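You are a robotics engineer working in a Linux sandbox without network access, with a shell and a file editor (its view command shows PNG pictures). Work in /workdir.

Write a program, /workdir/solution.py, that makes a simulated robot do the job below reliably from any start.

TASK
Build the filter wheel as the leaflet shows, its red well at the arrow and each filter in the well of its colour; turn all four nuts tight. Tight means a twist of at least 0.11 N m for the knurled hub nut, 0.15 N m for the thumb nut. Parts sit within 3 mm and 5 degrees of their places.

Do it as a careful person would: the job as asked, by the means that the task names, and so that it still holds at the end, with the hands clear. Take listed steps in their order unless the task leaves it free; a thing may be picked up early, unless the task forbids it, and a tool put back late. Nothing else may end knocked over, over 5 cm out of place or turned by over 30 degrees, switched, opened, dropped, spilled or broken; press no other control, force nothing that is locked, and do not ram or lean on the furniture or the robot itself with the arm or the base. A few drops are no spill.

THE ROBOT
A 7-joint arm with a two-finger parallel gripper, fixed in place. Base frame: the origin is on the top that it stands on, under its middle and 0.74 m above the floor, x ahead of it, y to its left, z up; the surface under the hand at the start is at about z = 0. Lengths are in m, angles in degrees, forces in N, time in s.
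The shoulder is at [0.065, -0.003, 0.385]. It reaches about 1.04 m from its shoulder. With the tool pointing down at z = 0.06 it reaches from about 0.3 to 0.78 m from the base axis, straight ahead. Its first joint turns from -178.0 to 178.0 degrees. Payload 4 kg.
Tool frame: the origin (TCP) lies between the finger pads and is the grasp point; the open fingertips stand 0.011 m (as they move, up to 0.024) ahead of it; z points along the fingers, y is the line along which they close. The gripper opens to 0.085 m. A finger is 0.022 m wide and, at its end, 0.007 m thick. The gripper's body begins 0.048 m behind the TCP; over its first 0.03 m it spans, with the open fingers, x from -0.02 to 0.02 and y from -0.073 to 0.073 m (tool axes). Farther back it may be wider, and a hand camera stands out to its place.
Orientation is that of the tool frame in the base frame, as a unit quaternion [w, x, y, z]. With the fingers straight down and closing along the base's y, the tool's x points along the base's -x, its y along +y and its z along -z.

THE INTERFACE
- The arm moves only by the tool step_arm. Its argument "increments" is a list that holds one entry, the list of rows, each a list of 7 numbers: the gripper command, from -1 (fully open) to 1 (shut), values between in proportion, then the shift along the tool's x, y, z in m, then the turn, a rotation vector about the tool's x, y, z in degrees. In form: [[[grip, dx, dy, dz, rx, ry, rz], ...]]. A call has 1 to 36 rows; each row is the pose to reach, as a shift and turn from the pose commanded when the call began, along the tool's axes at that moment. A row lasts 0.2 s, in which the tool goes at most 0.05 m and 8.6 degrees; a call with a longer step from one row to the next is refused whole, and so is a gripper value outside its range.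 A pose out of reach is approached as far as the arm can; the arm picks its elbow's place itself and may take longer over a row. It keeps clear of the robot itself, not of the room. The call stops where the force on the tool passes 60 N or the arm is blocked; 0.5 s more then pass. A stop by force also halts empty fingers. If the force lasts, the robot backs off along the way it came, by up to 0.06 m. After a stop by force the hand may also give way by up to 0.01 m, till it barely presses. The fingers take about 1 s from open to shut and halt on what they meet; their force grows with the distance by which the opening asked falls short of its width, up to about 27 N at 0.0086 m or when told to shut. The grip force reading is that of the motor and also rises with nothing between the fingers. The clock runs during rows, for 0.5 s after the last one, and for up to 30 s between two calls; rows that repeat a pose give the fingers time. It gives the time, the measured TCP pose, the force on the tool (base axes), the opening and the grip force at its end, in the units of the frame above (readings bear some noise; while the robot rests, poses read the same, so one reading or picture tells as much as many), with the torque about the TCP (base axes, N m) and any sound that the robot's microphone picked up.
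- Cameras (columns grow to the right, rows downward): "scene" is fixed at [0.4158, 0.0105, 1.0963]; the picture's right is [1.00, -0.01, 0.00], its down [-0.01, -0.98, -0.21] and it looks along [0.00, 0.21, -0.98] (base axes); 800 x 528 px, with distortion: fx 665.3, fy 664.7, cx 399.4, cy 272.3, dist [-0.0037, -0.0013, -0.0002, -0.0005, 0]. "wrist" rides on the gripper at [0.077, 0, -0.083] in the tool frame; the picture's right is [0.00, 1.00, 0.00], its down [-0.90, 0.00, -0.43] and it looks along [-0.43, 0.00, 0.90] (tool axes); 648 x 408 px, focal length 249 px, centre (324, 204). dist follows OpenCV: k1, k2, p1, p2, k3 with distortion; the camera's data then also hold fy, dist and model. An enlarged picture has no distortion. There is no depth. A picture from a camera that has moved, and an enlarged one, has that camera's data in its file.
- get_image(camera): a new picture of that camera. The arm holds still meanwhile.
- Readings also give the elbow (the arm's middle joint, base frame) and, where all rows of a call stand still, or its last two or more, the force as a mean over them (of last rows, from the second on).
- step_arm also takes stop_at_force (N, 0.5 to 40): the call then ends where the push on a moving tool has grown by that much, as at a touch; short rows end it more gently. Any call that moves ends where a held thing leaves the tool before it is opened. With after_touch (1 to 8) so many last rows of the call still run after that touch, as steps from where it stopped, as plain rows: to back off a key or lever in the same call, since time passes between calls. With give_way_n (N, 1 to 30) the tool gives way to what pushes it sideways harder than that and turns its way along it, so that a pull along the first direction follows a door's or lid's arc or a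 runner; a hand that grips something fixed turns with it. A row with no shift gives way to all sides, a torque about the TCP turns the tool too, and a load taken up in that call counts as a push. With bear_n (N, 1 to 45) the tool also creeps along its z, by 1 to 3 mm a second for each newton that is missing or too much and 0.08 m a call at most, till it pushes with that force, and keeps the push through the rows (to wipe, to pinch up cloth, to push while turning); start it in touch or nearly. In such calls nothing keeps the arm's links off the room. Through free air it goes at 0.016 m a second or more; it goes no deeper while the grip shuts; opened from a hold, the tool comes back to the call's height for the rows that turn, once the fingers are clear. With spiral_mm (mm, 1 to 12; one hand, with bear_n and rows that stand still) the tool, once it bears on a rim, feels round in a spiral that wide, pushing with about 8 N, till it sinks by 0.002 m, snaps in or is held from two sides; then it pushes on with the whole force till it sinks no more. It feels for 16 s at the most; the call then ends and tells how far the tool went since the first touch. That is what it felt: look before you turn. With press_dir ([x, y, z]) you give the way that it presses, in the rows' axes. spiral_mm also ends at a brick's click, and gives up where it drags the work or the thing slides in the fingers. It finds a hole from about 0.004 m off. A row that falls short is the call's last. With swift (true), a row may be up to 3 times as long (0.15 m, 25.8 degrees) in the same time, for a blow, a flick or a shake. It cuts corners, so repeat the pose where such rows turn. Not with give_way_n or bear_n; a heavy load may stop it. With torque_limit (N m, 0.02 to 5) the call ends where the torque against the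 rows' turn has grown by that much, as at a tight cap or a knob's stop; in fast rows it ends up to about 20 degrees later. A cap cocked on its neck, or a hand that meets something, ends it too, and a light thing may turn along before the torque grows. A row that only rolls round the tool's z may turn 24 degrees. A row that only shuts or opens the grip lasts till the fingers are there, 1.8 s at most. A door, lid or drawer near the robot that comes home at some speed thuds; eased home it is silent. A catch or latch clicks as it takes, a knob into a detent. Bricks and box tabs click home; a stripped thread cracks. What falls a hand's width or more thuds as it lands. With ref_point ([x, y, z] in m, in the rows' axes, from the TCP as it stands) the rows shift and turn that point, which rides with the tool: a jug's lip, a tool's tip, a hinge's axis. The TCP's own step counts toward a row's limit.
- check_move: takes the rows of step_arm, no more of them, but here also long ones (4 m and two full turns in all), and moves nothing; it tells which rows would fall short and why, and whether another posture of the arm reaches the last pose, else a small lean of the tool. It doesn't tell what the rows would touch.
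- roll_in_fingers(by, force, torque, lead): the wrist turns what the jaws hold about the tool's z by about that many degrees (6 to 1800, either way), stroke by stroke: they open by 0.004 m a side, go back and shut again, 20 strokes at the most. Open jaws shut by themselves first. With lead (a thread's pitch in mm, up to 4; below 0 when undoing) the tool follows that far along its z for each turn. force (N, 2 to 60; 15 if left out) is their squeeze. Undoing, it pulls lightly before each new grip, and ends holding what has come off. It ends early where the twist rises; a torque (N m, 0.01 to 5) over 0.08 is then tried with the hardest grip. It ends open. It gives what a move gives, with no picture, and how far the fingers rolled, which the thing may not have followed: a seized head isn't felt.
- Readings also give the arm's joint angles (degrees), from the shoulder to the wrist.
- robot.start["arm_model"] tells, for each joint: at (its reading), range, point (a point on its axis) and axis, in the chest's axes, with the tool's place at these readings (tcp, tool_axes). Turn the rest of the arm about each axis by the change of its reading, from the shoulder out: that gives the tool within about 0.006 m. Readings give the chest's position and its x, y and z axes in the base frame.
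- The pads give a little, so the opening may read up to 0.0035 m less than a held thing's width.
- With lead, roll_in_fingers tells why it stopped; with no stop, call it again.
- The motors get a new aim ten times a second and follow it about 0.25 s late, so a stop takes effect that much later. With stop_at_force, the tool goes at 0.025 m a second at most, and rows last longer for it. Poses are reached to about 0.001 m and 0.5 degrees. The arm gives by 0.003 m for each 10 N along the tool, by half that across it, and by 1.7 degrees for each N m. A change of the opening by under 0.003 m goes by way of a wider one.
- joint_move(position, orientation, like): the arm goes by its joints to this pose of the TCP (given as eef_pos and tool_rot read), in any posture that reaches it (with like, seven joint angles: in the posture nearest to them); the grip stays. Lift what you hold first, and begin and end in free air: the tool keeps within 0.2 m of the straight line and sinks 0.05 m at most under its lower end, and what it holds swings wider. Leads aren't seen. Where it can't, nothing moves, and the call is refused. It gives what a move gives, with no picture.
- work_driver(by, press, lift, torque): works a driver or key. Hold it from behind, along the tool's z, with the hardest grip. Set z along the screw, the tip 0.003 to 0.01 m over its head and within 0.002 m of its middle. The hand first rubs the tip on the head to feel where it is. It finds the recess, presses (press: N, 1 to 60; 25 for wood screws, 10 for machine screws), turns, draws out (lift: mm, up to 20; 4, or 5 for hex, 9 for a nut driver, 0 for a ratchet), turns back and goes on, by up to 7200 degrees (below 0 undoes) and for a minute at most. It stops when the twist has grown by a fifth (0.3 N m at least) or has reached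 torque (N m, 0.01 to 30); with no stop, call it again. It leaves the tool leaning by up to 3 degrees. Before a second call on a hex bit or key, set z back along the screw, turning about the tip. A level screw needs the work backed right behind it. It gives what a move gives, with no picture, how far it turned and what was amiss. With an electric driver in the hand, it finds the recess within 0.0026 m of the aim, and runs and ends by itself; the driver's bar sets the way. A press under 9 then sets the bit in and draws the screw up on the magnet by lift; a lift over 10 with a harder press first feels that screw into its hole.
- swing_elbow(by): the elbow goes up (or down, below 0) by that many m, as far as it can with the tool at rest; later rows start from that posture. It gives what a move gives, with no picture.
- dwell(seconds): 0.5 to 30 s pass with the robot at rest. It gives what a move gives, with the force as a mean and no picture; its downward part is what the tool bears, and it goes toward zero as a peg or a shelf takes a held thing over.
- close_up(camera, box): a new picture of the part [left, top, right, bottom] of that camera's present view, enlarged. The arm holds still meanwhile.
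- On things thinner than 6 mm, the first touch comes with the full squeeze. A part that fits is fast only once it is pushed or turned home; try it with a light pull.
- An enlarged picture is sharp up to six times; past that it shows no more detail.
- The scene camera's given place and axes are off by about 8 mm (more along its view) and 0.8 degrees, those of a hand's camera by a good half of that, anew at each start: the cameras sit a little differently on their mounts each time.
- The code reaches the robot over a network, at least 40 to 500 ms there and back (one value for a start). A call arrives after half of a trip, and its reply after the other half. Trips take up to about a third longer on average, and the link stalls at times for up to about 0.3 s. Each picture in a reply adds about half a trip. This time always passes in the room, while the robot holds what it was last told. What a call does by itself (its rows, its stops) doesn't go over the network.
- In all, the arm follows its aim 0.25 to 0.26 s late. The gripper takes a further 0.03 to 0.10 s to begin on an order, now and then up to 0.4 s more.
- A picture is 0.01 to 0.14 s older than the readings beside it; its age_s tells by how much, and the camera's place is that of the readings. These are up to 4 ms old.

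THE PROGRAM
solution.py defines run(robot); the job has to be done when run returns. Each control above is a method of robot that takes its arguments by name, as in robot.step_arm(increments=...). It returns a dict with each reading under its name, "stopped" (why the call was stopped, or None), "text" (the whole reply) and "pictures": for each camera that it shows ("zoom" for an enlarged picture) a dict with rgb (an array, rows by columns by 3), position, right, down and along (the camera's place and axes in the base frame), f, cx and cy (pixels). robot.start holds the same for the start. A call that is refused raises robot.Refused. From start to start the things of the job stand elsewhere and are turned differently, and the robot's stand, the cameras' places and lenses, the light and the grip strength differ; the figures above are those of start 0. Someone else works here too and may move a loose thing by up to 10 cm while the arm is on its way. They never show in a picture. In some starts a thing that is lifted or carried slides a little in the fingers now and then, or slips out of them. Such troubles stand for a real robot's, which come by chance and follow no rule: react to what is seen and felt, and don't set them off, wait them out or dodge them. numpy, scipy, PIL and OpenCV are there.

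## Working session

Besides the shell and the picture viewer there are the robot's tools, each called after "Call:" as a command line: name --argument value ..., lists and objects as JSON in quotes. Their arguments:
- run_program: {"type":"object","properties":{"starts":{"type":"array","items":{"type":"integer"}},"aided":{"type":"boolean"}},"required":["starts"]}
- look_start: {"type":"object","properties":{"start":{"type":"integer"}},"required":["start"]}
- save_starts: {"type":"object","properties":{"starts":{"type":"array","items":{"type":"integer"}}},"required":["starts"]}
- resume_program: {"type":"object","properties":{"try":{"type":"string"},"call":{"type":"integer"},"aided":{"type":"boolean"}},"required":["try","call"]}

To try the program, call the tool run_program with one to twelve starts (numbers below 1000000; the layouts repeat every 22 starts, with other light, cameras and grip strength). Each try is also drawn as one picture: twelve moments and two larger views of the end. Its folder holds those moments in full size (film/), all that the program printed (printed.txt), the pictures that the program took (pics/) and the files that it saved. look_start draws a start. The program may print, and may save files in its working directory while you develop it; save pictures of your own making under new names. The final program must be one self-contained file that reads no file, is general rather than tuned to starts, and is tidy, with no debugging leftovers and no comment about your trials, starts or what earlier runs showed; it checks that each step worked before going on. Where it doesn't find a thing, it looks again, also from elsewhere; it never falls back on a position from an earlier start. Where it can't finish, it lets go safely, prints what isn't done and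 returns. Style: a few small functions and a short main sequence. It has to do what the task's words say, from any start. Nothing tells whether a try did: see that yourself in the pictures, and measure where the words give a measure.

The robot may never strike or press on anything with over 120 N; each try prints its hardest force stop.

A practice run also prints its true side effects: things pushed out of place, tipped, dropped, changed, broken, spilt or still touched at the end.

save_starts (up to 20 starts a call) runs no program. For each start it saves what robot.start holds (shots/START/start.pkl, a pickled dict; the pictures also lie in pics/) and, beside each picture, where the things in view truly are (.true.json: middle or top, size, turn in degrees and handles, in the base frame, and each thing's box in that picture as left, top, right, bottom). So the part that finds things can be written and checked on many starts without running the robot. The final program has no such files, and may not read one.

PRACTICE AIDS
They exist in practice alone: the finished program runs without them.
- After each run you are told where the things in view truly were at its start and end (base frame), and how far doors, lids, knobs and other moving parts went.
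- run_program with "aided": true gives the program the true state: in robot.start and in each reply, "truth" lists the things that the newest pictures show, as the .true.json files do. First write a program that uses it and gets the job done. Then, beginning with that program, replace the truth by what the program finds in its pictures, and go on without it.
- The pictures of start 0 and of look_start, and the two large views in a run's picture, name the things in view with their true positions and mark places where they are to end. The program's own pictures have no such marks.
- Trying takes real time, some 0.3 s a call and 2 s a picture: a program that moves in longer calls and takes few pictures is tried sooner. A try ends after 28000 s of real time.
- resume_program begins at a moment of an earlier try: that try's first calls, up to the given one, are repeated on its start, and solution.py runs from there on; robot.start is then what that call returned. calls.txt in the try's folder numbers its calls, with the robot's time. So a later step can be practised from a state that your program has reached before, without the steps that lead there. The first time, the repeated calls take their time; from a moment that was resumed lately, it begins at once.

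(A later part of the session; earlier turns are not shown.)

```bash
cd /workdir && cat src/c_arm.py src/d_table.py
```

```text
# ------------------------------------------------------------------ the arm

SHOULDER = np.array([0.06, 0, 0.385])
WRIST_BACK = 0.3095
CAMERA = np.array([0.0769, 0, -0.083])
CAMERA_PITCH = 25.5
FULL_OPENING = 0.0853
WIDE_VIEW = (133, 0, 515, 240)
BASE_VIEW = (70, 0, 578, 320)


class Setback(Exception):
    """A step that didn't work this time."""


class Unfinished(Exception):
    """A step that can't be done."""


@dataclass(frozen=True, eq=False)
class Pose:
    """A tool pose: the camera's side faces the heading, and a tilt leans the fingers that way."""
    point: np.ndarray
    heading: float
    tilt: float = 0.0

    @property
    def axes(self):
        c, s = np.cos(np.radians(self.tilt)), np.sin(np.radians(self.tilt))
        return turned([[c, 0, s], [0, -1, 0], [s, 0, -c]], self.heading).T

    @property
    def polar(self):
        """Radius and azimuth about the first joint, height, the wrist's turn from straight out, tilt."""
        azimuth = bearing(self.point - SHOULDER)
        return np.array([apart(self.point, SHOULDER), azimuth, self.point[2], wrap(self.heading - azimuth), self.tilt])

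    @staticmethod
    def from_polar(radius, azimuth, height, turn, tilt):
        return Pose(SHOULDER * [1, 1, 0] + radius * unit(azimuth) + UP * height, azimuth + turn, tilt)

    @staticmethod
    def from_axes(point, axes):
        return Pose(point, bearing(axes[:, 0]), np.degrees(np.arcsin(axes[2, 0])))

    def shifted(self, by):
        return Pose(self.point + by, self.heading, self.tilt)

    def at_height(self, z):
        return self.shifted(UP * (z - self.point[2]))

    def in_reach(self):
        stretch = np.linalg.norm(self.point - WRIST_BACK * self.axes[:, 2] - SHOULDER)
        return 0.25 < stretch < 0.728 and abs(self.polar[3]) < 160


def path(polars, step):
    """Poses from the first polar pose through the others, at most one step apart."""
    poses = []
    for a, b in zip(polars, polars[1:]):
        d = b - a
        length = np.linalg.norm([d[0], np.radians(d[1]) * max(a[0], b[0]), d[2]])
        count = int(np.ceil(max(length / step, np.hypot(d[1] + d[3], d[4]) / 7.5, 0.1)))
        poses += [Pose.from_polar(*(a + d * k / count)) for k in range(1, count + 1)]
    return poses


def above(pose, height):
    """Where the tool comes from and goes to: straight up, or back along the fingers where they lean inward."""
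    return pose.shifted(height * (UP if pose.tilt > -2 else -pose.axes[:, 2]))


def tip_ahead(opening):
    """How far the fingertips stand ahead of the TCP at this opening."""
    return np.sqrt(0.0575 ** 2 - (0.037 - (FULL_OPENING - opening) / 2) ** 2) - 0.033


def hand_points(opening):
    """Points on the outside of the fingers, the gripper, its camera and the wrist, in the tool frame."""
    half, tip = opening / 2 / MM, tip_ahead(opening) / MM
    sections = [(11, half, tip), (11, half + 7, tip), (11, half + 9, tip - 15), (12, half + 13, tip - 30),
                (16, half + 22, tip - 40), (20, half + 30, tip - 50), (20, 68, -60), (20, 68, -90)]
    fingers = [(k * x, side * y, z) for x, y, z in sections for k in (-1, -0.5, 0, 0.5, 1) for side in (-1, 1)]
    boxes = [(x, side * y, z) for x, y, z in [(-57, 17, -80), (-57, 17, -118), (65, 15, -76), (92, 15, -76),
                                              (99, 15, -105), (78, 48, -128), (78, 48, -168)] for side in (-1, 0, 1)]
    body = [ring(UP * z, radius, 12)[0] for z, radius in [(-80, 40), (-130, 40), (-200, 45), (-260, 55), (-320, 60)]]
    return np.concatenate([fingers, boxes, *body]) * MM


@dataclass(eq=False)
class Held:
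    """A part in the fingers."""
    thing: Thing
    offset: np.ndarray      # of its foot, in the tool frame
    yaw: float              # from the tool's heading
    tilt: float             # of the tool, when the part is upright
    mark: Sighting = None   # how the hand camera saw it as it was gripped

    def pose_for(self, foot, heading):
        """The tool pose that has the part upright with its foot at this point."""
        pose = Pose(foot, heading, self.tilt)
        return pose.shifted(-pose.axes @ self.offset)

    def outline(self):
        if self.thing.kind == 'cover':
            rim = polygon(COVER_CORNERS, 12)[0]
        else:
            rim = ring(np.zeros(3), KINDS[self.thing.kind].radius * MM, 16)[0]
        points = np.concatenate([rim, rim / 2, rim + UP * 4 * MM])
        return self.offset + turned(points, self.yaw) @ Pose(UP, 0, self.tilt).axes


class Arm:
    """The robot's controls, in a frame whose z is zero on the table."""

    def __init__(self, robot):
        self.robot = robot
        self.opening, self.held = FULL_OPENING, None
        self.level, self.mount, self.scene_shift = 0.0, np.zeros(6), np.zeros(3)
        self.note(robot.start)

    def note(self, reply, aim=None):
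        """Takes in a reply. Each move misses its aim by a little and the next counts from the aim, so that is kept too."""
        self.reply, self.width = reply, reply['width']
        self.axes = Rotation.from_quat(np.roll(reply['tool_rot'], -1)).as_matrix()
        self.pose = Pose.from_axes(np.array(reply['eef_pos']) - UP * self.level, self.axes)
        if aim is None or reply['stopped'] or np.linalg.norm(aim.point - self.pose.point) > 4 * MM:
            self.aim, self.aim_axes = self.pose, self.axes
        else:
            miss = Rotation.from_matrix(aim.axes.T @ self.axes).as_rotvec()
            self.aim_axes = aim.axes @ Rotation.from_rotvec(miss / 4).as_matrix()
            self.aim = Pose.from_axes(aim.point + (self.pose.point - aim.point) / 4, self.aim_axes)
        self.polar = self.aim.polar
        roll = reply['joint angles'][4] + reply['joint angles'][6]
        self.polar[3] = roll + wrap(self.polar[3] - roll)
        return reply

    def order(self, control, **arguments):
        try:
            return getattr(self.robot, control)(**arguments)
        except self.robot.Refused as refusal:
            raise Setback(f'the robot refused: {refusal}') from None

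    def shape(self):
        """Points on the hand and on what it holds, in the tool frame."""
        hand = hand_points(max(self.width, self.opening))
        return np.concatenate([hand, self.held.outline()]) if self.held else hand

    def foot(self):
        """Where the middle of the held part's underside is."""
        return self.pose.point + self.axes @ self.held.offset

    def rows(self, poses):
        grip = float(np.clip(1 - 2 * self.opening / FULL_OPENING, -1, 1))
        return [[[grip, *map(float, (pose.point - self.aim.point) @ self.aim_axes),
                  *map(float, Rotation.from_matrix(self.aim_axes.T @ pose.axes).as_rotvec(degrees=True))] for pose in poses]]

    def steps(self, waypoints, step=0.04):
        return path([self.polar] + [pose.polar for pose in waypoints], step)

    def play(self, poses, **options):
        """Runs through the poses, less than half a turn to a call. Gives the reason for a stop, or None."""
        while poses:
            count = next((i for i, pose in enumerate(poses[:36]) if np.trace(self.aim_axes.T @ pose.axes) < -0.85), 36)
            part, poses = poses[:max(count, 1)], poses[max(count, 1):]
            if self.note(self.order('step_arm', increments=self.rows(part), **options), part[-1])['stopped']:
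                return self.reply['stopped']
        return None

    def follow(self, poses):
        stopped = self.play(poses + poses[-1:])
        if stopped or np.linalg.norm(self.pose.point - poses[-1].point) > 6 * MM:
            raise Setback(f'a move ended short ({stopped})')

    def move(self, *waypoints, step=0.04):
        """A move through free air."""
        self.follow(self.steps(waypoints, step))

    def withdraw(self, height):
        """Backs off to this height, then unwinds the wrist if it is near the end of its range."""
        top = above(self.aim, max(height - self.aim.point[2], 0)).polar
        top[3] = self.polar[3] + wrap(top[3] - self.polar[3])
        self.follow(path([self.polar, top, np.r_[top[:3], np.clip(top[3], -150, 150), top[4]]], 0.02))

    def feel(self, pose, force, step=2 * MM):
        """Moves slowly toward a pose and stops at a touch. Tells whether it touched."""
        stopped = self.play(self.steps([pose], step), stop_at_force=force)
        if stopped and 'force' not in stopped:
            raise Setback(stopped)
        return stopped is not None

    def work_in(self):
        """Bears down on a rim and feels round for the hole."""
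        self.note(self.order('step_arm', increments=self.rows([self.aim] * 3), bear_n=10, spiral_mm=4))
        log('  spiral', self.reply['stopped'])

    def set_fingers(self, opening):
        self.opening = opening
        grip = self.rows([self.aim])[0][0][0]
        self.note(self.order('step_arm', increments=[[[grip, 0, 0, 0, 0, 0, 0]] * 2]), self.aim)

    def can_follow(self, waypoints):
        poses = self.steps(waypoints)
        picks = np.unique(np.linspace(0, len(poses) - 1, 30).round().astype(int))
        return 'every row is in reach' in self.order('check_move', increments=self.rows([poses[i] for i in picks]))['text']

    def wrist_picture(self, box=WIDE_VIEW):
        raw = self.order('close_up', camera='wrist', box=[int(round(edge)) for edge in box])['pictures']['zoom']
        return Picture(raw, self.pose.point + self.axes @ CAMERA, self.mount)

    def wrist_zoom(self, point, half):
        """An enlarged picture of what lies within half of a point."""
        c, s = np.cos(np.radians(CAMERA_PITCH)), np.sin(np.radians(CAMERA_PITCH))
        axes = np.array([[0, -c, -s], [1, 0, 0], [0, -s, c]])
        local = ((point - self.pose.point) @ self.axes - CAMERA) @ axes - self.mount[:3]
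        size = np.clip(249 * half / local[2], 34, 204) * np.array([324 / 204, 1])
        middle = np.clip(249 * local[:2] / local[2] + [324, 204], size, [648, 408] - size)
        return self.wrist_picture([*(middle - size), *(middle + size)])

    def scene_picture(self, box=(0, 0, 800, 528)):
        raw = self.order('close_up', camera='scene', box=list(box))['pictures']['zoom']
        return Picture(raw, raw['position'] + self.scene_shift)


# ------------------------------------------------------------------ the table: what is where, and ways round it

ABOVE_POSTS = 0.088


def solid(point, radius, height, half=(0, 0), yaw=0):
    """An upright block with round corners that stands on the table."""
    return [point[0], point[1], yaw, half[0], half[1], radius, height]


def solids_of(thing):
    kind = KINDS[thing.kind]
    if thing.kind == 'cover':
        middle, small = placed(np.array([COVER_MIDDLE, SENSOR]), thing.pose)
        return [solid(thing.pose, kind.radius * MM, kind.height * MM), solid(small, 16.4 * MM, 13.4 * MM),
                solid(middle, 0, 6 * MM, COVER_HALF, thing.pose[2])]
    return [solid(thing.pose, kind.radius * MM, kind.height * MM)]


class Table:
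    """What is known of the work place."""

    def __init__(self):
        self.base = self.leaflet = None
        self.things = []    # the loose parts
        self.fitted = []    # the tops of the parts on the base, in its frame

    def on_base(self, point):
        return np.all(np.abs(turned((point - self.base) * [1, 1, 0], -self.base[2]) - BASE_MIDDLE)[:2] < BASE_HALF)

    def solids(self, without=None):
        """All obstacles but the leaflet. Of the thing left out, only a cover's small ring counts."""
        found = [solid([0.008, 0.05], 0, 0.1, (0.11, 0.172)), solid(SHOULDER, 0.05, 0.45), solid([-0.03, 0.16], 0.04, 1),
                 solid(placed(BASE_MIDDLE, self.base), 0, BASE_TOP, BASE_HALF + MM, self.base[2]),
                 solid(self.base, 64 * MM, 72 * MM)] + [solid(post, 12 * MM, 72 * MM) for post in placed(POSTS, self.base)]
        for thing in self.things:
            found += solids_of(thing)[1:2] if thing is without else solids_of(thing)
        return np.array(found)

    def room(self, points, solids):
        """The least distance from these points to an obstacle."""
        points = points.reshape(-1, 3)
        offset = points[:, None, :2] - solids[:, :2]
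        local = np.stack([(offset * unit(solids[:, 2] + turn)[:, :2]).sum(-1) for turn in (0, 90)], -1)
        excess = np.abs(local) - solids[:, 3:5]
        beside = np.linalg.norm(np.maximum(excess, 0), axis=-1) + np.minimum(excess.max(-1), 0) - solids[:, 5]
        x, y, z = turned(points - self.leaflet * [1, 1, 0], -self.leaflet[2]).T
        lean = np.radians(BOARD_LEAN)
        board = np.max([np.abs(x) - BOARD_WIDTH / 2, z * np.sin(lean) - y * np.cos(lean), z - 0.26], 0) - 0.01
        return min(np.maximum(beside, points[:, 2:] - solids[:, 6]).min(), board.min(), (0.19 - y).min())

    def room_for(self, poses, shape, without=None):
        """The same for a shape that rides with the tool, through these poses."""
        points = np.array([pose.point + shape @ pose.axes.T for pose in poses])
        return self.room(points, self.solids(without)) if points[..., 2].min() > 0 else -1.0

    def is_loose(self, picture, thing):
        """False for what only looks like a loose part: a drawing on the leaflet or a part of the model."""
        top = thing.pose * [1, 1, 0] + UP * KINDS[thing.kind].height * MM
        return not (self.on_base(thing.pose) or behind_board(picture, self.leaflet, thing.pose) or any(
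            apart(picture.on_level(picture.project(top), point[2]), placed(point, self.base)) < 0.012 for point in self.fitted))

    def update(self, found):
        """Takes new sightings in the place of older ones at the same spots."""
        found = distinct(found)
        self.things = found + [old for old in self.things if all(
            apart(old.pose, new.pose) > (0.025 if old.kind == new.kind else 0.015) for new in found)]
        return found

    def candidates(self, kind, colour):
        return sorted((thing for thing in self.things if thing.kind == kind and colour in (None, thing.colour)),
                      key=lambda thing: -thing.score)


def route(arm, table, goal):
    """Waypoints to a goal in free air: straight if that is clear, else higher or nearer to the robot."""
    shape = arm.shape()
    here, there = arm.polar, goal.polar
    options = [[goal]]
    for height in (max(here[2], there[2]), ABOVE_POSTS + 0.05, 0.2, 0.32):
        options.append([arm.aim.at_height(height), goal.at_height(height), goal])
        for radius in (0.45, 0.33):
            inner = [Pose.from_polar(radius, end[1], height, np.clip(end[3], -150, 150), 0) for end in (here, there)]
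            options += [inner + [goal], [arm.aim.at_height(height)] + inner + [goal.at_height(height), goal]]
    wanted = min(0.012, table.room_for([arm.pose, goal], shape) - 2 * MM)
    for waypoints in options:
        poses = arm.steps(waypoints, 0.015)
        turning_back = next((i for i, pose in enumerate(poses) if pose.in_reach()), 0)
        if all(pose.in_reach() for pose in poses[turning_back:]) and table.room_for(poses, shape) > wanted:
            return waypoints
    return None


def travel(arm, table, goal):
    waypoints = route(arm, table, goal)
    if waypoints is None:
        raise Setback('no clear way there')
    arm.move(*waypoints)


def first_possible(arm, table, plans):
    """Of (cost, poses) pairs, the cheapest whose poses the arm can get to and run through; and the way there."""
    for _, poses in sorted(plans, key=lambda plan: plan[0])[:40]:
        waypoints = route(arm, table, poses[0])
        if waypoints and arm.can_follow(waypoints + poses[1:]):
            return poses, waypoints
    raise Setback('the arm finds no way to get there')


def viewpoint(point, heading, tilt, distance, off_centre=12):
    """The tool pose that has a point this far from the camera, a little above the picture's middle."""
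    sight = Pose(point, heading, tilt - CAMERA_PITCH + off_centre).axes[:, 2]
    return Pose(point - distance * sight - Pose(point, heading, tilt).axes @ CAMERA, heading, tilt)


def aim_camera(arm, table, point, distance, heading=None):
    """Brings the hand camera over a point, with the tool as upright and as near to this heading as it can be."""
    azimuth, shape, plans = bearing(point - SHOULDER), hand_points(FULL_OPENING), []
    for turn in range(-150, 151, 30):
        for tilt in (0, -12, 12, -24, 24, -36, 36, 48):
            for extra in (0, 0.05):
                pose = viewpoint(point, azimuth + turn, tilt, distance + extra)
                if pose.point[2] > 0.07 and pose.in_reach() and table.room_for([pose], shape) > 0.02:
                    swing = abs(turn - wrap((azimuth if heading is None else heading) - azimuth))
                    plans.append((abs(tilt) + swing / 10 + extra * 200, [pose]))
    if not arm.held:
        arm.opening = FULL_OPENING
    arm.move(*first_possible(arm, table, plans)[1])


def park(arm, azimuth):
    """Draws the hand up and in, and swings it to this azimuth."""
    here = arm.polar
    arm.move(Pose.from_polar(min(here[0], 0.6), here[1], max(here[2], 0.22), np.clip(here[3], -150, 150), here[4]),
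             Pose.from_polar(0.36, here[1], 0.3, np.clip(here[3], -150, 150), 0), Pose.from_polar(0.36, azimuth, 0.3, 0, 0))


def loose_parts(table, picture, middle, half):
    return [thing for thing in find_parts(picture, middle, half) if table.is_loose(picture, thing)]


def survey(arm, table):
    """Looks for loose parts with the scene camera, tile by tile."""
    tiles = [(left, top, left + 300, top + 198) for top in (0, 165, 330) for left in (0, 250, 500)]
    table.update([thing for tile in tiles for thing in loose_parts(table, arm.scene_picture(tile), table.base, 0.68)])


def glance(arm, table, point, half):
    """Looks for loose parts round a point with the hand camera."""
    return table.update(loose_parts(table, arm.wrist_picture(), point, half))


def get_bearings(arm, table):
    """Finds the base and the leaflet, and calibrates both cameras on the base."""
    for azimuth in (-45, -80, -10):
        park(arm, azimuth)
        overview = arm.scene_picture()
        rough = find_base(overview, SHOULDER + [0.3, 0.1, 0], 0.7)
        if rough is not None:
            leaflet, score = find_leaflet(overview, rough)
            if score > 0.5:
                break
    else:
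        raise Setback('the base or the leaflet is not in sight')
    table.base, table.leaflet = rough, leaflet
    survey(arm, table)
    azimuth, pictures = bearing(rough - SHOULDER), []
    for turn, tilt, distance, aside in ((0, 0, 0.33, 0), (0, 28, 0.27, 0), (-120, 0, 0.25, 0.04), (-40, 0, 0.22, -0.04),
                                        (110, 0, 0.23, 0.04), (0, -20, 0.27, 0)):
        pose = viewpoint(table.base * [1, 1, 0] + aside * unit(azimuth + turn + 90), azimuth + turn, tilt, distance, 8)
        if pose.in_reach() and route(arm, table, pose):
            travel(arm, table, pose)
            pictures.append(arm.wrist_picture(BASE_VIEW))
            if len(pictures) == 1:
                seen = find_base(pictures[0], table.base, 0.3)
                if seen is None:
                    raise Setback('the hand camera does not see the base')
                table.base = seen
    arm.mount, table.base, arm.level, agreement = calibrate(pictures, table.base)
    arm.note(arm.reply)
    log('calibration', arm.mount * 1e3, table.base, arm.level, agreement, len(pictures))
    if agreement < 0.7:
        raise Setback('the views of the base disagree')
    arm.scene_shift = (table.base - rough) * [1, 1, 0]
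    table.leaflet = leaflet + arm.scene_shift
    for thing in table.things:
        thing.pose = thing.pose + arm.scene_shift
```

```bash
cd /workdir && cat src/e_task.py src/z_debug.py; cat build.sh ed.py pv.py rp.py; ls; ls runs
```

```text
# ------------------------------------------------------------------ picking up and setting down

SPARE_OPENING = 10 * MM


def grasp_pose(thing, heading, tilt):
    """The tool pose whose pads meet the part's sides, with the fingertips just clear of what lies below."""
    width, tips = np.array(KINDS[thing.kind].grip) * MM
    if tilt and thing.kind == 'cell':
        tips = 3 * MM
    sine, cosine = np.sin(np.radians(tilt)), np.cos(np.radians(tilt))
    middle = thing.pose * [1, 1, 0] + UP * tips + 11 * MM * (abs(sine) * UP + sine * cosine * unit(heading))
    return Pose(middle - tip_ahead(width) * Pose(middle, heading, tilt).axes[:, 2], heading, tilt)


def grasp_plans(table, thing, tried):
    """Ways to grip a part, with their costs: upright, with room to spare and not tried before is best."""
    azimuth, plans = bearing(thing.pose - SHOULDER), []
    shape = hand_points(KINDS[thing.kind].grip[0] * MM + SPARE_OPENING)
    for tilt in (0, -8, 10, -16, 20, -24, 30, -32, 40, 48, 55):
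        for turn in range(-150, 151, 10) if tilt == 0 else range(-60, 61, 10):
            pose = grasp_pose(thing, azimuth + turn, tilt)
            sweep = [above(pose, height) for height in (0.06, 0.04, 0.02, 0.01, 0)]
            final_turn = wrap(pose.heading - thing.pose[2] + table.base[2] - bearing(table.base - SHOULDER))
            if not all(step.in_reach() for step in sweep) or thing.kind in KEYED and not tilt and abs(final_turn) > 140:
                continue
            room = table.room_for(sweep, shape, thing) / MM
            repeats = sum(abs(wrap(2 * (pose.heading - heading))) < 50 for heading in tried)
            if room > -2:
                cost = 30 * (tilt != 0) + abs(tilt) / 2 + abs(turn) / 30 + 15 * repeats - 8 * min(room, 3) - min(room, 12)
                plans.append((cost, [sweep[0], pose]))
    return plans


def inspect(arm, kind, foot, yaw, sideways=3.2):
    """Takes an enlarged picture of a part, and compares it with the place where it should be."""
    half = 0.075 if kind in KEYED else (KINDS[kind].radius + 10) * MM
    seen = sight(arm.wrist_zoom(foot + UP * KINDS[kind].height * MM, half), kind, foot, yaw, sideways)
    log('  sight', kind, np.array([seen.ahead, seen.aside, seen.turn, seen.pitch]), seen.score)
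    return seen


def confirm(arm, table, guess):
    """Looks at a sighting from close by. Gives the part with its exact pose, or None if it isn't there."""
    kind, top = guess.kind, UP * KINDS[guess.kind].height * MM
    plans = grasp_plans(table, guess, ())
    heading = min(plans, key=lambda plan: plan[0])[1][1].heading if plans else None
    try:
        aim_camera(arm, table, guess.pose * [1, 1, 0] + top, 0.23 if kind in KEYED else 0.19, heading)
    finally:
        table.things.remove(guess)
    for thing in sorted(glance(arm, table, guess.pose, 0.16), key=lambda thing: apart(thing.pose, guess.pose)):
        if thing.kind == kind and (kind != 'cell' or thing.colour == guess.colour) and apart(thing.pose, guess.pose) < 0.03:
            seen = inspect(arm, kind, thing.pose * [1, 1, 0], thing.pose[2])
            if seen.score > 0.3:
                thing.pose = thing.pose + seen.change
                log('located', kind, thing.colour, (guess.pose - thing.pose) * [1e3, 1e3, 1], thing.pose * [1e3, 1e3, 1], thing.score)
                return thing
    log('NOT THERE', guess)
    return None


def looks(arm, table):
    """Ever wider searches, one after each yield: round the hand, by the scene camera, then patch by patch."""
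    yield
    below = arm.pose.point * [1, 1, 0]
    patches = [Pose.from_polar(radius, bearing(table.base - SHOULDER) + side, 0, 0, 0).point
               for radius, sides in ((0.3, (35, 70, 0, -35)), (0.55, (-35, -12, 35, 55)), (0.78, (-5, -25))) for side in sides]
    for patch in [below, None] + patches:
        log('SEARCH', patch)
        try:
            if patch is None:
                park(arm, -45)
                survey(arm, table)
            else:
                aim_camera(arm, table, patch, 0.34)
                glance(arm, table, patch, 0.24)
        except Setback:
            continue
        yield


def locate(arm, table, kind, colour):
    """Finds a loose part and measures its pose from close by."""
    for _ in looks(arm, table):
        for _ in range(4):
            for guess in table.candidates(kind, colour)[:1]:
                try:
                    thing = confirm(arm, table, guess)
                except Setback as trouble:
                    log('CANNOT LOOK', guess, trouble)
                    continue
                if thing:
                    return thing
    raise Unfinished('it is nowhere to be found')


def inspect_held(arm):
    return inspect(arm, arm.held.thing.kind, arm.foot(), arm.pose.heading + arm.held.yaw, 0.8)


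def still_held(arm):
    return abs(arm.width - (KINDS[arm.held.thing.kind].grip[0] - 1) * MM) < 3 * MM


def pick(arm, table, thing, tried):
    """Grips a part and lifts it."""
    kind, foot = KINDS[thing.kind], thing.pose * [1, 1, 0]
    arm.opening = kind.grip[0] * MM + SPARE_OPENING
    (start, pose), waypoints = first_possible(arm, table, grasp_plans(table, thing, tried))
    arm.move(*waypoints, above(pose, (kind.height - kind.grip[1] + 10) * MM))
    if not inspect(arm, thing.kind, foot, thing.pose[2]).agrees(2.5):
        raise Setback('it is no longer where it was seen')
    tried.append(pose.heading)
    if arm.feel(pose, 5, 4 * MM):
        raise Setback('the fingers met something')
    if np.linalg.norm(arm.pose.point - pose.point) > 1.2 * MM:
        arm.move(pose)
    arm.set_fingers(0)
    arm.held = Held(thing, (foot - arm.pose.point) @ arm.axes * [1, 0, 1], thing.pose[2] - arm.pose.heading, pose.tilt)
    log('picked', pose.polar, 'err', (arm.pose.point - pose.point) * 1e3, 'width', arm.width)
    arm.held.mark = inspect_held(arm)
    if not (still_held(arm) and arm.held.mark.agrees(4)):
        arm.held = None
        raise Setback('the fingers missed it')
    tried.pop()
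    table.things.remove(thing)
    arm.move(start)


def set_down(arm, table):
    """Stands the held part on a free spot where the upright tool can grip it, and lets go."""
    held, shape = arm.held, arm.shape()
    wanted = (arm.foot() + table.base) / 2 if held.tilt else arm.foot()
    plans = []
    for radius in np.arange(0.33, 0.7, 0.03):
        for azimuth in span(bearing(wanted - SHOULDER), 40, 4):
            spot = Pose.from_polar(radius, azimuth, 0, 0, 0).point
            for turn in (0, -30, 30):
                pose = held.pose_for(spot + UP * MM, azimuth + turn)
                if apart(spot, table.base) < 0.42 and pose.in_reach() and above(pose, 0.05).in_reach():
                    room = min(table.room_for([pose], shape), table.room(ring(spot + UP * MM, 0.015)[0], table.solids()))
                    if room > 4 * MM:
                        plans.append((apart(spot, wanted) - 12 * min(room, 0.025) + abs(turn) / 1000, [above(pose, 0.05), pose]))
    (start, pose), waypoints = first_possible(arm, table, plans)
    arm.move(*waypoints, above(pose, 0.015))
    touched = arm.feel(pose.shifted(-5 * MM * UP), 4, 1.5 * MM)
    log('set down', pose.polar, touched, arm.foot())
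    let_go(arm, table)
    arm.move(start)


def let_go(arm, table):
    """Opens the fingers, and notes that the part is now loose below them."""
    thing = arm.held.thing
    thing.pose = np.r_[arm.foot()[:2], arm.pose.heading + arm.held.yaw]
    table.things.append(thing)
    arm.held = None
    arm.set_fingers(KINDS[thing.kind].grip[0] * MM + SPARE_OPENING)


def fetch(arm, table, step, tried):
    """Gets a part into the upright hand; one that takes a leaning grip is first moved to a handier spot."""
    for _ in range(3):
        pick(arm, table, locate(arm, table, step.kind, step.colour), tried)
        if arm.held.tilt == 0:
            return
        set_down(arm, table)
    raise Setback('no upright grip')


# ------------------------------------------------------------------ building

@dataclass(frozen=True, eq=False)
class Step:
    """One part's way into the model, in the base's frame."""
    kind: str
    place: np.ndarray
    entry: float            # the height of its foot where it meets the post or the well
    stop: float             # where it comes to rest by itself
    seat: float             # where it is in the end
    colour: str = None
    torque: float = 0.0     # N m, for a nut

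    @property
    def name(self):
        return f'{self.colour} {self.kind}' if self.colour else self.kind


def leaflet_steps():
    spindle, spindle_top, post_top = np.zeros(3), 69.3 * MM, 68 * MM
    return [Step('bush', spindle, spindle_top, BASE_TOP, BASE_TOP),
            Step('wheel', spindle, spindle_top, WHEEL_SEAT, WHEEL_SEAT),
            *(Step('cell', well_place(colour), 37.5 * MM, 31 * MM, 31 * MM, colour) for colour in CELL_COLOURS),
            Step('disc', spindle, spindle_top, 46 * MM, 46 * MM),
            Step('hub nut', spindle, spindle_top, 65.5 * MM, 59.5 * MM, torque=0.18),
            *(Step('spacer', post, post_top, BASE_TOP, BASE_TOP) for post in POSTS),
            Step('cover', spindle, 71.5 * MM, 53.4 * MM, 53.4 * MM),
            *(Step('thumb nut', post, post_top, 64 * MM, 57.5 * MM, torque=0.22) for post in POSTS)]


def placing_heading(arm, table, step):
    """A keyed part sets the heading; else the fingers close round the wheel, clear of the neighbours."""
    azimuth = bearing(placed(step.place, table.base) - SHOULDER)
    if step.kind in KEYED:
        return table.base[2] - arm.held.yaw
    if step.kind in ('cell', 'spacer'):
        outward = table.base[2] + bearing(step.place)
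        return outward if abs(wrap(outward - azimuth)) < 90 else outward + 180
    return azimuth


def measure_base(arm, table, heading):
    """Looks at the base from over its spindle and updates its pose. Gives the picture."""
    for height in (0.15, 0.24, 0.3):
        travel(arm, table, Pose(table.base * [1, 1, 0] + UP * height, heading))
        picture = arm.wrist_picture(BASE_VIEW)
        pose = refine_base(picture, table.base)
        if pose is None:
            rough = find_base(picture, table.base, 0.3, table.base[2])
            pose = None if rough is None else refine_base(picture, rough)
        if pose is not None:
            moved, table.base = apart(pose, table.base), pose
            if moved < 0.01:
                return picture
    raise Setback('the base is not where it was')


def wheel_turn(picture, table):
    """By how much the mounted wheel's red well is off the arrow."""
    wells = joined(ring(well_place(colour) + UP * (WHEEL_SEAT + 9.3 * MM), 19.3 * MM) for colour in WELL_ANGLES)
    pose, _ = best_of(lambda poses: picture.edge_score(*edges_at(wells, poses)),
                      [table.base[0]], [table.base[1]], span(table.base[2], 12, 0.25))
    log('  wheel', pose[2] - table.base[2], _)
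    return pose[2] - table.base[2]


def check_grip(arm):
    """Makes sure that the part sits in the fingers as it was gripped, and notes its exact yaw."""
    if not still_held(arm):
        raise Setback('it slipped out of the fingers')
    seen, mark = inspect_held(arm), arm.held.mark
    if not seen.agrees(5) or abs(seen.ahead - mark.ahead) > 1.0 or abs(seen.pitch - mark.pitch) > 2.5:
        raise Setback('it slid in the fingers')
    arm.held.yaw += seen.turn


def lower_onto(arm, step):
    """Lowers the held part by feel till it rests. Tells whether that is as deep as it should go.

    The loose wheel tips under a cell, so a cell is lowered to its depth and not pressed home.
    """
    lowest = step.stop - (0.8 if step.kind == 'cell' else 4) * MM
    legs = ((max(step.entry - 6 * MM, lowest), 5, MM), (step.stop + 4 * MM, 7, 3 * MM), (lowest, 5, MM))
    for attempt in range(3):
        if attempt:
            arm.work_in()
        touched = any(arm.feel(arm.aim.shifted(UP * (height - arm.foot()[2])), force, pace)
                      for height, force, pace in legs if arm.foot()[2] > height + MM)
        log('  touch', touched, (arm.foot()[2] - step.stop) * 1e3, arm.reply['contact_force'])
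        if not still_held(arm):
            raise Setback('it slipped out of the fingers')
        if arm.foot()[2] < step.stop + (1.6 if step.torque else 2.5) * MM:
            return touched or step.kind == 'cell'
    return False


def tighten(arm, step):
    """Runs a nut down its thread till the twist has risen to the step's torque."""
    rolled = 0
    for _ in range(6):
        reply = arm.note(arm.order('roll_in_fingers', by=1800, torque=step.torque, lead=1.0))
        rolled += reply['fingers rolled']
        log('  roll', reply['fingers rolled'], reply['stopped'], arm.pose.point, arm.polar[3], reply.get('sound'))
        if reply['stopped']:
            break
    if 'torque asked' not in (reply['stopped'] or '') or rolled < 0.6 * 360 * (step.stop - step.seat) / MM:
        raise Unfinished('the nut did not run down and come tight')


def is_seated(arm, table, step):
    """Whether the hand camera shows the part in its place, from where it is or from a second side."""
    foot = placed(step.place, table.base) + UP * step.seat
    if inspect(arm, step.kind, foot, table.base[2]).agrees(3):
        return True
    measure_base(arm, table, arm.polar[1] - np.copysign(60, arm.polar[3]))
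    foot = placed(step.place, table.base) + UP * step.seat
    aim_camera(arm, table, foot, 0.22, arm.pose.heading)
    return inspect(arm, step.kind, foot, table.base[2]).agrees(3.5)


def put_in(arm, table, step):
    """Takes the held part to its place, seats it and lets go."""
    for _ in range(2):
        picture = measure_base(arm, table, placing_heading(arm, table, step))
        place = placed(turned(step.place, wheel_turn(picture, table)) if step.kind == 'cell' else step.place, table.base)
        arm.move(arm.held.pose_for(place + UP * ABOVE_POSTS, placing_heading(arm, table, step)))
        check_grip(arm)
        arm.move(arm.held.pose_for(place + UP * (step.entry + 4 * MM), placing_heading(arm, table, step)))
        log('  over', (arm.foot() - place)[:2] * 1e3, wrap(arm.pose.heading - placing_heading(arm, table, step)))
        if lower_onto(arm, step):
            break
        arm.withdraw(0.14)
    else:
        raise Setback('it does not go in')
    arm.held = None
    if step.torque:
        tighten(arm, step)
        if DEBUG:
            test_torque(arm, step)
    arm.set_fingers((KINDS[step.kind].grip[0] + 6) * MM)
    arm.withdraw(0.14)


def true_wheel(arm, table):
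    """Turns the mounted wheel by its hub till its red well is at the arrow."""
    heading = bearing(table.base - SHOULDER)
    arm.opening = KINDS['wheel'].grip[0] * MM + 7 * MM
    for _ in range(3):
        off = wheel_turn(measure_base(arm, table, heading), table)
        if abs(off) < 1.6:
            return
        pose = grasp_pose(Thing('wheel', table.base, 'black', 1), heading, 0).shifted(UP * WHEEL_SEAT)
        arm.move(above(pose, 0.04))
        if not arm.feel(pose, 5, 3 * MM):
            arm.set_fingers(0)
            arm.move(Pose(arm.aim.point, arm.aim.heading - off))
            arm.set_fingers(KINDS['wheel'].grip[0] * MM + 7 * MM)
        arm.withdraw(0.14)


def recover(arm, table):
    """Brings the hand back up into free air, empty."""
    if arm.held:
        arm.set_fingers(0)
        if not still_held(arm):
            let_go(arm, table)
    elif arm.pose.point[2] < 0.1:
        arm.set_fingers(max(arm.width + 6 * MM, arm.opening))
    if arm.pose.point[2] < 0.1 or abs(arm.polar[3]) > 160:
        arm.withdraw(0.12)
    if arm.held:
        set_down(arm, table)


def carry_out(arm, table, step):
    tried = []
    for _ in range(12):
        try:
            recover(arm, table)
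            if step.kind == 'disc':
                true_wheel(arm, table)
            fetch(arm, table, step, tried)
            put_in(arm, table, step)
            if is_seated(arm, table, step):
                table.fitted.append(step.place + UP * (step.seat + KINDS[step.kind].height * MM))
                log('DONE', step.name, arm.reply['t'], clock())
                return
            print(f'{step.name}: not in its place')
        except Setback as trouble:
            print(f'{step.name}: {trouble}', arm.reply['t'], arm.pose.point, arm.width)
            if DEBUG:
                arm.scene_picture()
                arm.wrist_picture((0, 0, 648, 408))
    raise Unfinished('it failed again and again')


def run(robot):
    arm, table, steps = Arm(robot), Table(), leaflet_steps()
    try:
        get_bearings(arm, table)
        while steps:
            carry_out(arm, table, steps[0])
            steps.pop(0)
        print('The filter wheel is built.')
    except (Setback, Unfinished) as trouble:
        print(f'Stopped at the {steps[0].name}: {trouble}. Not done:', ', '.join(step.name for step in steps))
    recover(arm, table)
    if DEBUG:
        wheel_turn(measure_base(arm, table, arm.polar[1]), table)
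    park(arm, -20)



import time
np.set_printoptions(precision=3, suppress=True, linewidth=200)
DEBUG = True
_t0 = time.time()
_count = [0, 0]


def clock():
    return f'real {time.time() - _t0:.0f} cpu {time.process_time():.0f}'


def log(*a):
    with open('log.txt', 'a') as f:
        print(f'[{_count[0]}/{_count[1] - 1}]', *[round(float(x), 4) if isinstance(x, (float, np.floating)) else x for x in a], file=f)


_print = print


def print(*a, **k):
    if 'file' not in k:
        log('>>>', *a)
    _print(*a, **k)


_order = Arm.order


def _counted(self, control, **arguments):
    _count[0] += 1
    _count[1] += control == 'close_up'
    reply = _order(self, control, **arguments)
    for text in reply['text'].split('\n'):
        if any(word in text for word in ('sound', 'thud', 'click', 'crack')):
            log('  HEARD', text[:160])
    if control != 'roll_in_fingers' and reply.get('stopped') and 'asked' not in reply['stopped']:
        log('  STOP', reply['stopped'][:200], reply['width'])
    return reply


Arm.order = _counted


def test_torque(arm, step):
    grip = 1 - 2 * arm.width / FULL_OPENING
    arm.note(arm.order('step_arm', increments=[[[grip, 0, 0, 0, 0, 0, -20 * k] for k in (1, 2, 3, 3)]]))
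    arm.set_fingers(0)
    r = arm.note(arm.order('step_arm', increments=[[[1, 0, 0, 0, 0, 0, 0.7 * k] for k in range(1, 21)]], torque_limit=step.torque - 0.02))
    log('  TORQUE', step.torque - 0.02, r['stopped'])
cd /workdir; cat src/[a-e]_*.py src/z_debug.py > solution.py; python3 -m py_compile solution.py
def sub(path, old, new, count=1):
    s=open(path).read()
    assert s.count(old)>=1, (path, old[:60])
    assert count!=1 or s.count(old)==1, (path, old[:60], s.count(old))
    open(path,'w').write(s.replace(old,new))
def between(path, start, end, new):
    s=open(path).read()
    i=s.index(start); j=s.index(end,i) if end else len(s)
    open(path,'w').write(s[:i]+new+s[j:])
A,B,C,D,E,Z=[f'/workdir/src/{n}.py' for n in 'a_model b_vision c_arm d_table e_task z_debug'.split()]
import sys,glob,json
from PIL import Image,ImageDraw
d=sys.argv[1]; cols=int(sys.argv[2]); W=int(sys.argv[3]); H=W*408//648
F=sorted(glob.glob(f'/workdir/runs/{d}*/pics/*_zoom.png'))
byn=dict(enumerate(F))
sel=[]
for a in sys.argv[4:]:
    if '-' in a[1:]: x,y=a.split('-'); sel+=[n for n in sorted(byn) if int(x)<=n<=int(y)]
    elif a[0]=='-': sel+=sorted(byn)[int(a):]
    else: sel.append(int(a))
im=Image.new('RGB',(W*cols,H*((len(sel)+cols-1)//cols)))
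for i,n in enumerate(sel):
    p=Image.open(byn[n]).convert('RGB').resize((W,H),Image.LANCZOS); ImageDraw.Draw(p).text((3,3),str(n),fill=(255,0,255),font_size=16); im.paste(p,((i%cols)*W,(i//cols)*H))
im.save('/workdir/v/a.png')
exec(open('/workdir/dev.py').read())
import json,re
from PIL import Image
def load(run):
    d=f'/workdir/runs/{run}'
    l=[x for x in open(d+'/log.txt') if x.startswith('calibration')][-1]
    v=[float(x) for x in re.findall(r'-?\d+\.?\d*(?:e-?\d+)?',l)]
    mount=np.array(v[:6])*1e-3; base=np.array(v[6:9]); level=v[9]
    F=sorted(glob.glob(d+'/pics/*_zoom.png'))
    def P(i):
        raw=json.load(open(F[i][:-3]+'json')); raw['rgb']=np.array(Image.open(F[i]).convert('RGB'))
        p=Picture(raw,np.array(raw['position'])-UP*level,mount)
        c,s=np.cos(np.radians(25.5)),np.sin(np.radians(25.5))
        p.tool=p.given[1]@np.array([[0,-c,-s],[1,0,0],[0,-s,c]]).T
        p.tcp=p.given[0]-p.tool@np.array([0.0769,0,-0.083])
        return p
    P.n=len(F); P.base=base; P.F=F
    return P
def draw(p,edges,k=2,matched=None):
    im=cv2.resize(np.uint8(p.rgb),None,fx=k,fy=k,interpolation=cv2.INTER_CUBIC)
    for i,q in enumerate(p.project(edges[0])):
        cv2.circle(im,tuple(np.int32(np.clip((q+0.5)*k*4-2,-1e5,1e5)).tolist()),4,(0,255,0) if matched is None or matched[i] else (255,0,255),-1,cv2.LINE_AA,2)
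    return im
def show(ims,cols,name='a'):
    ims=list(ims)
    while len(ims)%cols: ims.append(0*ims[0])
    Image.fromarray(np.vstack([np.hstack(ims[i:i+cols]) for i in range(0,len(ims),cols)])).save(f'/workdir/v/{name}.png')
__pycache__
body.py
build.sh
c1.py
c2.py
c3.py
cal.pkl
cal5.npy
dev.py
e1.py
e2.py
e3.py
e4.py
e5.py
e6.py
e7.py
ed.py
explib.py
h1.py
h2.py
h3.py
mont.py
old
pics
pv.py
rp.py
runs
shots
solution.py
src
start0
t1.py
t2.py
t3.py
t3b.py
t4.py
t5.py
t6.py
t7.py
t8.py
tab.py
v
vis0.py
003_start17
004_start0
005_start0
006_start15
007_start15
008_start44
008_start45
008_start46
008_start47
009_start48
009_start49
009_start50
009_start51
009_start53
009_start55
009_start56
009_start57
009_start59
009_start62
009_start63
009_start64
010_start0
011_start0
011_start13
011_start15
011_start2
012_start2
013_start13
014_start100
014_start101
015_start101
016_start102
016_start103
016_start104
016_start105
016_start106
016_start107
016_start108
016_start109
016_start111
016_start112
016_start113
016_start114
```

```bash
cd /workdir && for s in 108; do grep -n -v "sight\|base\|over\|touch\|wheel " runs/016_start$s/log.txt | tail -70; done; ls runs/016_start108 runs/016_start108/film
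```

```text
161:[338/114] located spacer white [0.638 0.004 0.   ] [321.899 468.317   0.   ] 0.6501
163:[343/115] picked [ 0.537 60.785  0.046  0.     0.   ] err [-0.299  0.083  0.43 ] width 0.0149
169:[352/118]   STOP stopped in row 3: it sank and bears again, or is held from two sides; the commanded pose is now the measured one 0.0149
170:[352/118]   spiral stopped in row 3: it sank and bears again, or is held from two sides; the commanded pose is now the measured one
173:[356/119] DONE spacer 662.0 real 1176 cpu 106
175:[360/121] located spacer white [-4.806 -0.744  0.   ] [-33.433 308.692   0.   ] 0.6629
177:[366/122] picked [  0.323 106.84    0.046  40.      0.   ] err [-0.667  1.008 -0.17 ] width 0.0147
184:[380/126] DONE spacer 698.6 real 1228 cpu 110
188:[390/129] picked [ 0.714 33.591  0.031 40.     0.   ] err [ 0.184 -0.156  0.538] width 0.0414
201:[416/137] located thumb nut yellow [-0.483 -0.085  0.   ] [791.02  378.406   0.   ] 0.8564
203:[421/138] picked [ 0.818 27.368  0.031  0.    20.   ] err [-0.809  0.274 -0.222] width 0.0222
205:[426/139] set down [ 0.655 30.759  0.031  0.    20.   ] True [ 0.627  0.337 -0.   ]
207:[432/141] located thumb nut yellow [ 0.548 -0.66   3.5  ] [626.322 337.807   0.   ] 0.783
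209:[437/142] picked [ 0.659 30.816  0.028  0.     0.   ] err [ 0.778 -0.207 -0.62 ] width 0.0223
215:[446/145]   roll 920.0 None [0.451 0.368 0.09 ] -200.1272 None
216:[447/145]   roll 900.0 None [0.451 0.368 0.088] -200.3068 None
217:[448/145]   roll 335.0 the twist at the wrist rose to the torque asked for [0.45  0.367 0.087] -154.9009 None
218:[451/145]   TORQUE 0.2 None
220:[454/146] DONE thumb nut 963.0 real 1704 cpu 125
222:[458/148] located thumb nut yellow [2.261 2.606 0.   ] [773.553 110.406   0.   ] 0.8509
224:[463/149] picked [0.722 8.795 0.028 0.    0.   ] err [ 0.347 -0.506  0.68 ] width 0.0215
230:[472/152]   roll 940.0 None [0.375 0.235 0.091] -220.5583 None
231:[473/152]   roll 900.0 None [0.375 0.235 0.089] -221.0131 None
232:[474/152]   roll 335.0 the twist at the wrist rose to the torque asked for [0.376 0.235 0.088] -158.5678 None
233:[477/152]   TORQUE 0.2 None
235:[480/153] DONE thumb nut 1166.6 real 2123 cpu 129
237:[484/155] located thumb nut yellow [ 0.224 -0.426  0.   ] [782.343 169.438   0.   ] 0.8589
239:[489/156] picked [ 0.74  13.201  0.03   0.    10.   ] err [-0.283  0.092  0.538] width 0.0229
241:[493/157]   STOP stopped in row 1: the held thing left the tool; the commanded pose is now the measured one 0.0003
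242:[493/157] >>> thumb nut: a move ended short (stopped in row 1: the held thing left the tool; the commanded pose is now the measured one) 1182.2 [0.78  0.169 0.091] 0.0003
243:[501/160] NOT THERE Thing(kind='thumb nut', pose=array([ 0.783,  0.17 , -0.01 ]), colour='yellow', score=0.8589076995849609)
245:[505/162] located thumb nut yellow [-0.399 -0.284  0.   ] [794.516 215.17    0.   ] 0.8854
247:[510/163] picked [ 0.763 16.327  0.03   0.    10.   ] err [-0.289  0.982  0.438] width 0.0228
249:[515/164] set down [ 0.628 24.154  0.031  0.    10.   ] True [ 0.635  0.258 -0.   ]
251:[521/166] located thumb nut yellow [-0.635  0.492  7.962] [635.158 257.337   0.   ] 0.785
253:[526/167] picked [ 0.63  24.105  0.028  0.     0.   ] err [ 0.042 -0.637 -0.02 ] width 0.0227
257:[532/170] >>> thumb nut: it slid in the fingers 1223.0 [0.526 0.234 0.117] 0.0227
258:[538/172] set down [ 0.6   26.644  0.029  0.     0.   ] True [0.597 0.269 0.   ]
260:[544/174] located thumb nut yellow [0.25  0.016 2.25 ] [596.76  269.289   0.   ] 0.7997
262:[549/175] picked [ 0.601 26.643  0.028  0.     0.   ] err [-0.96  -0.489  0.48 ] width 0.0221
272:[567/180] >>> thumb nut: it does not go in 1266.9 [0.524 0.235 0.139] 0.0221
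273:[573/182] set down [ 0.599 26.825  0.03   0.     0.   ] True [0.595 0.27  0.   ]
275:[579/184] located thumb nut yellow [-0.163 -0.016 -0.111] [595.28  270.415   0.   ] 0.8023
277:[584/185] picked [ 0.6   26.802  0.028  0.     0.   ] err [0.52  0.585 1.18 ] width 0.0224
287:[601/190] >>> thumb nut: it does not go in 1307.1 [0.526 0.236 0.14 ] 0.0214
288:[607/192] set down [ 0.601 26.883  0.03   0.     0.   ] True [0.595 0.272 0.   ]
290:[613/194] located thumb nut yellow [-0.003 -0.373  0.138] [595.233 272.001   0.   ] 0.8196
292:[616/195] >>> thumb nut: it is no longer where it was seen 1323.5 [0.595 0.273 0.047] 0.0334
294:[624/199] located thumb nut yellow [-0.162  0.49   0.   ] [595.395 271.511   0.   ] 0.8112
296:[629/200] picked [ 0.6   26.891  0.028  0.     0.   ] err [-0.795 -0.311 -0.22 ] width 0.0212
298:[630/201] >>> thumb nut: the fingers missed it 1336.6 [0.595 0.271 0.028] 0.0212
300:[638/205] located thumb nut yellow [0.11  0.156 0.   ] [595.285 271.355   0.   ] 0.8102
302:[641/206] >>> thumb nut: it is no longer where it was seen 1346.8 [0.596 0.272 0.046] 0.0327
304:[649/210] located thumb nut yellow [-0.387 -0.09   0.   ] [595.672 271.445   0.   ] 0.8109
306:[652/211] >>> thumb nut: it is no longer where it was seen 1357.8 [0.595 0.272 0.047] 0.0325
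308:[660/215] located thumb nut yellow [ 0.027 -0.228  0.   ] [595.645 271.672   0.   ] 0.8011
310:[665/216] picked [  0.601  26.894   0.028 -30.      0.   ] err [ 0.655 -0.472 -0.62 ] width 0.0229
320:[681/221] >>> thumb nut: it does not go in 1392.0 [0.525 0.236 0.141] 0.0229
321:[687/223] set down [ 0.601 26.862  0.029  0.     0.   ] True [ 0.596  0.27  -0.   ]
323:[693/225] located thumb nut yellow [-0.727 -0.615 30.141] [596.314 270.659   0.   ] 0.8135
325:[698/226] picked [  0.601  26.778   0.028 -30.      0.   ] err [0.486 0.141 0.58 ] width 0.0228
335:[715/231] >>> thumb nut: it does not go in 1434.0 [0.526 0.234 0.139] 0.0228
336:[721/233] set down [ 0.6   26.706  0.03   0.     0.   ] True [ 0.595  0.271 -0.   ]
338:[727/235] located thumb nut yellow [ 0.081  0.023 29.804] [595.387 270.574   0.   ] 0.7977
340:[730/236] >>> thumb nut: it is no longer where it was seen 1451.0 [0.596 0.27  0.046] 0.0326
342:[738/240] located thumb nut yellow [-0.391  0.018  0.   ] [595.778 270.556   0.   ] 0.7952
344:[743/241] picked [  0.6    26.793   0.028 -30.      0.   ] err [ 0.522  0.044 -0.02 ] width 0.0212
354:[761/246] >>> thumb nut: it does not go in 1487.4 [0.523 0.235 0.139] 0.0212
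355:[763/248] >>> Stopped at the thumb nut: it failed again and again. Not done: thumb nut
356:[767/248] set down [ 0.601 26.876  0.029  0.     0.   ] True [ 0.595  0.271 -0.   ]
runs/016_start108:
calls.txt
film
film.png
log.txt
pics
printed.txt
solution.py

runs/016_start108/film:
00_0s.png
01_39s.png
02_77s.png
03_135s.png
04_192s.png
05_265s.png
06_368s.png
07_632s.png
08_843s.png
09_1117s.png
10_1306s.png
11_1504s.png
```

View /workdir/start0/pics/000_scene.png

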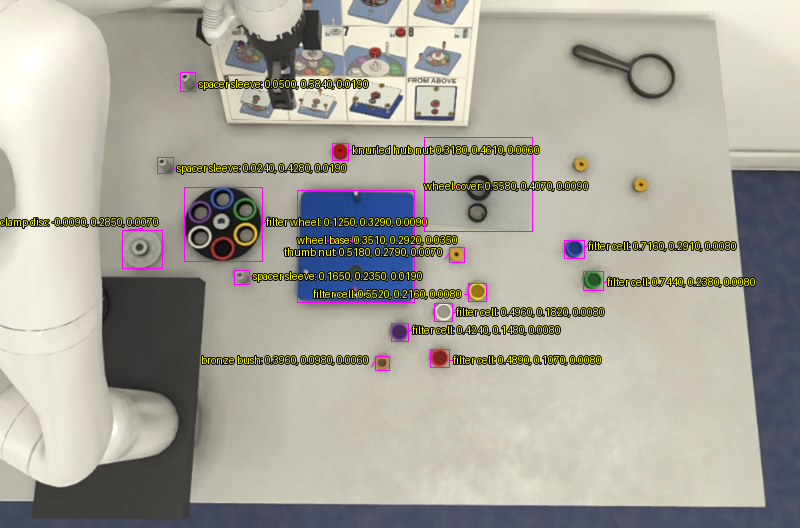

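```bash
cd /workdir && python3 pv.py 016_start108 4 400 137 141 148 155 156 157 162 163 166 167 174 175 184 195 205 215
```

```text
(no output)
```

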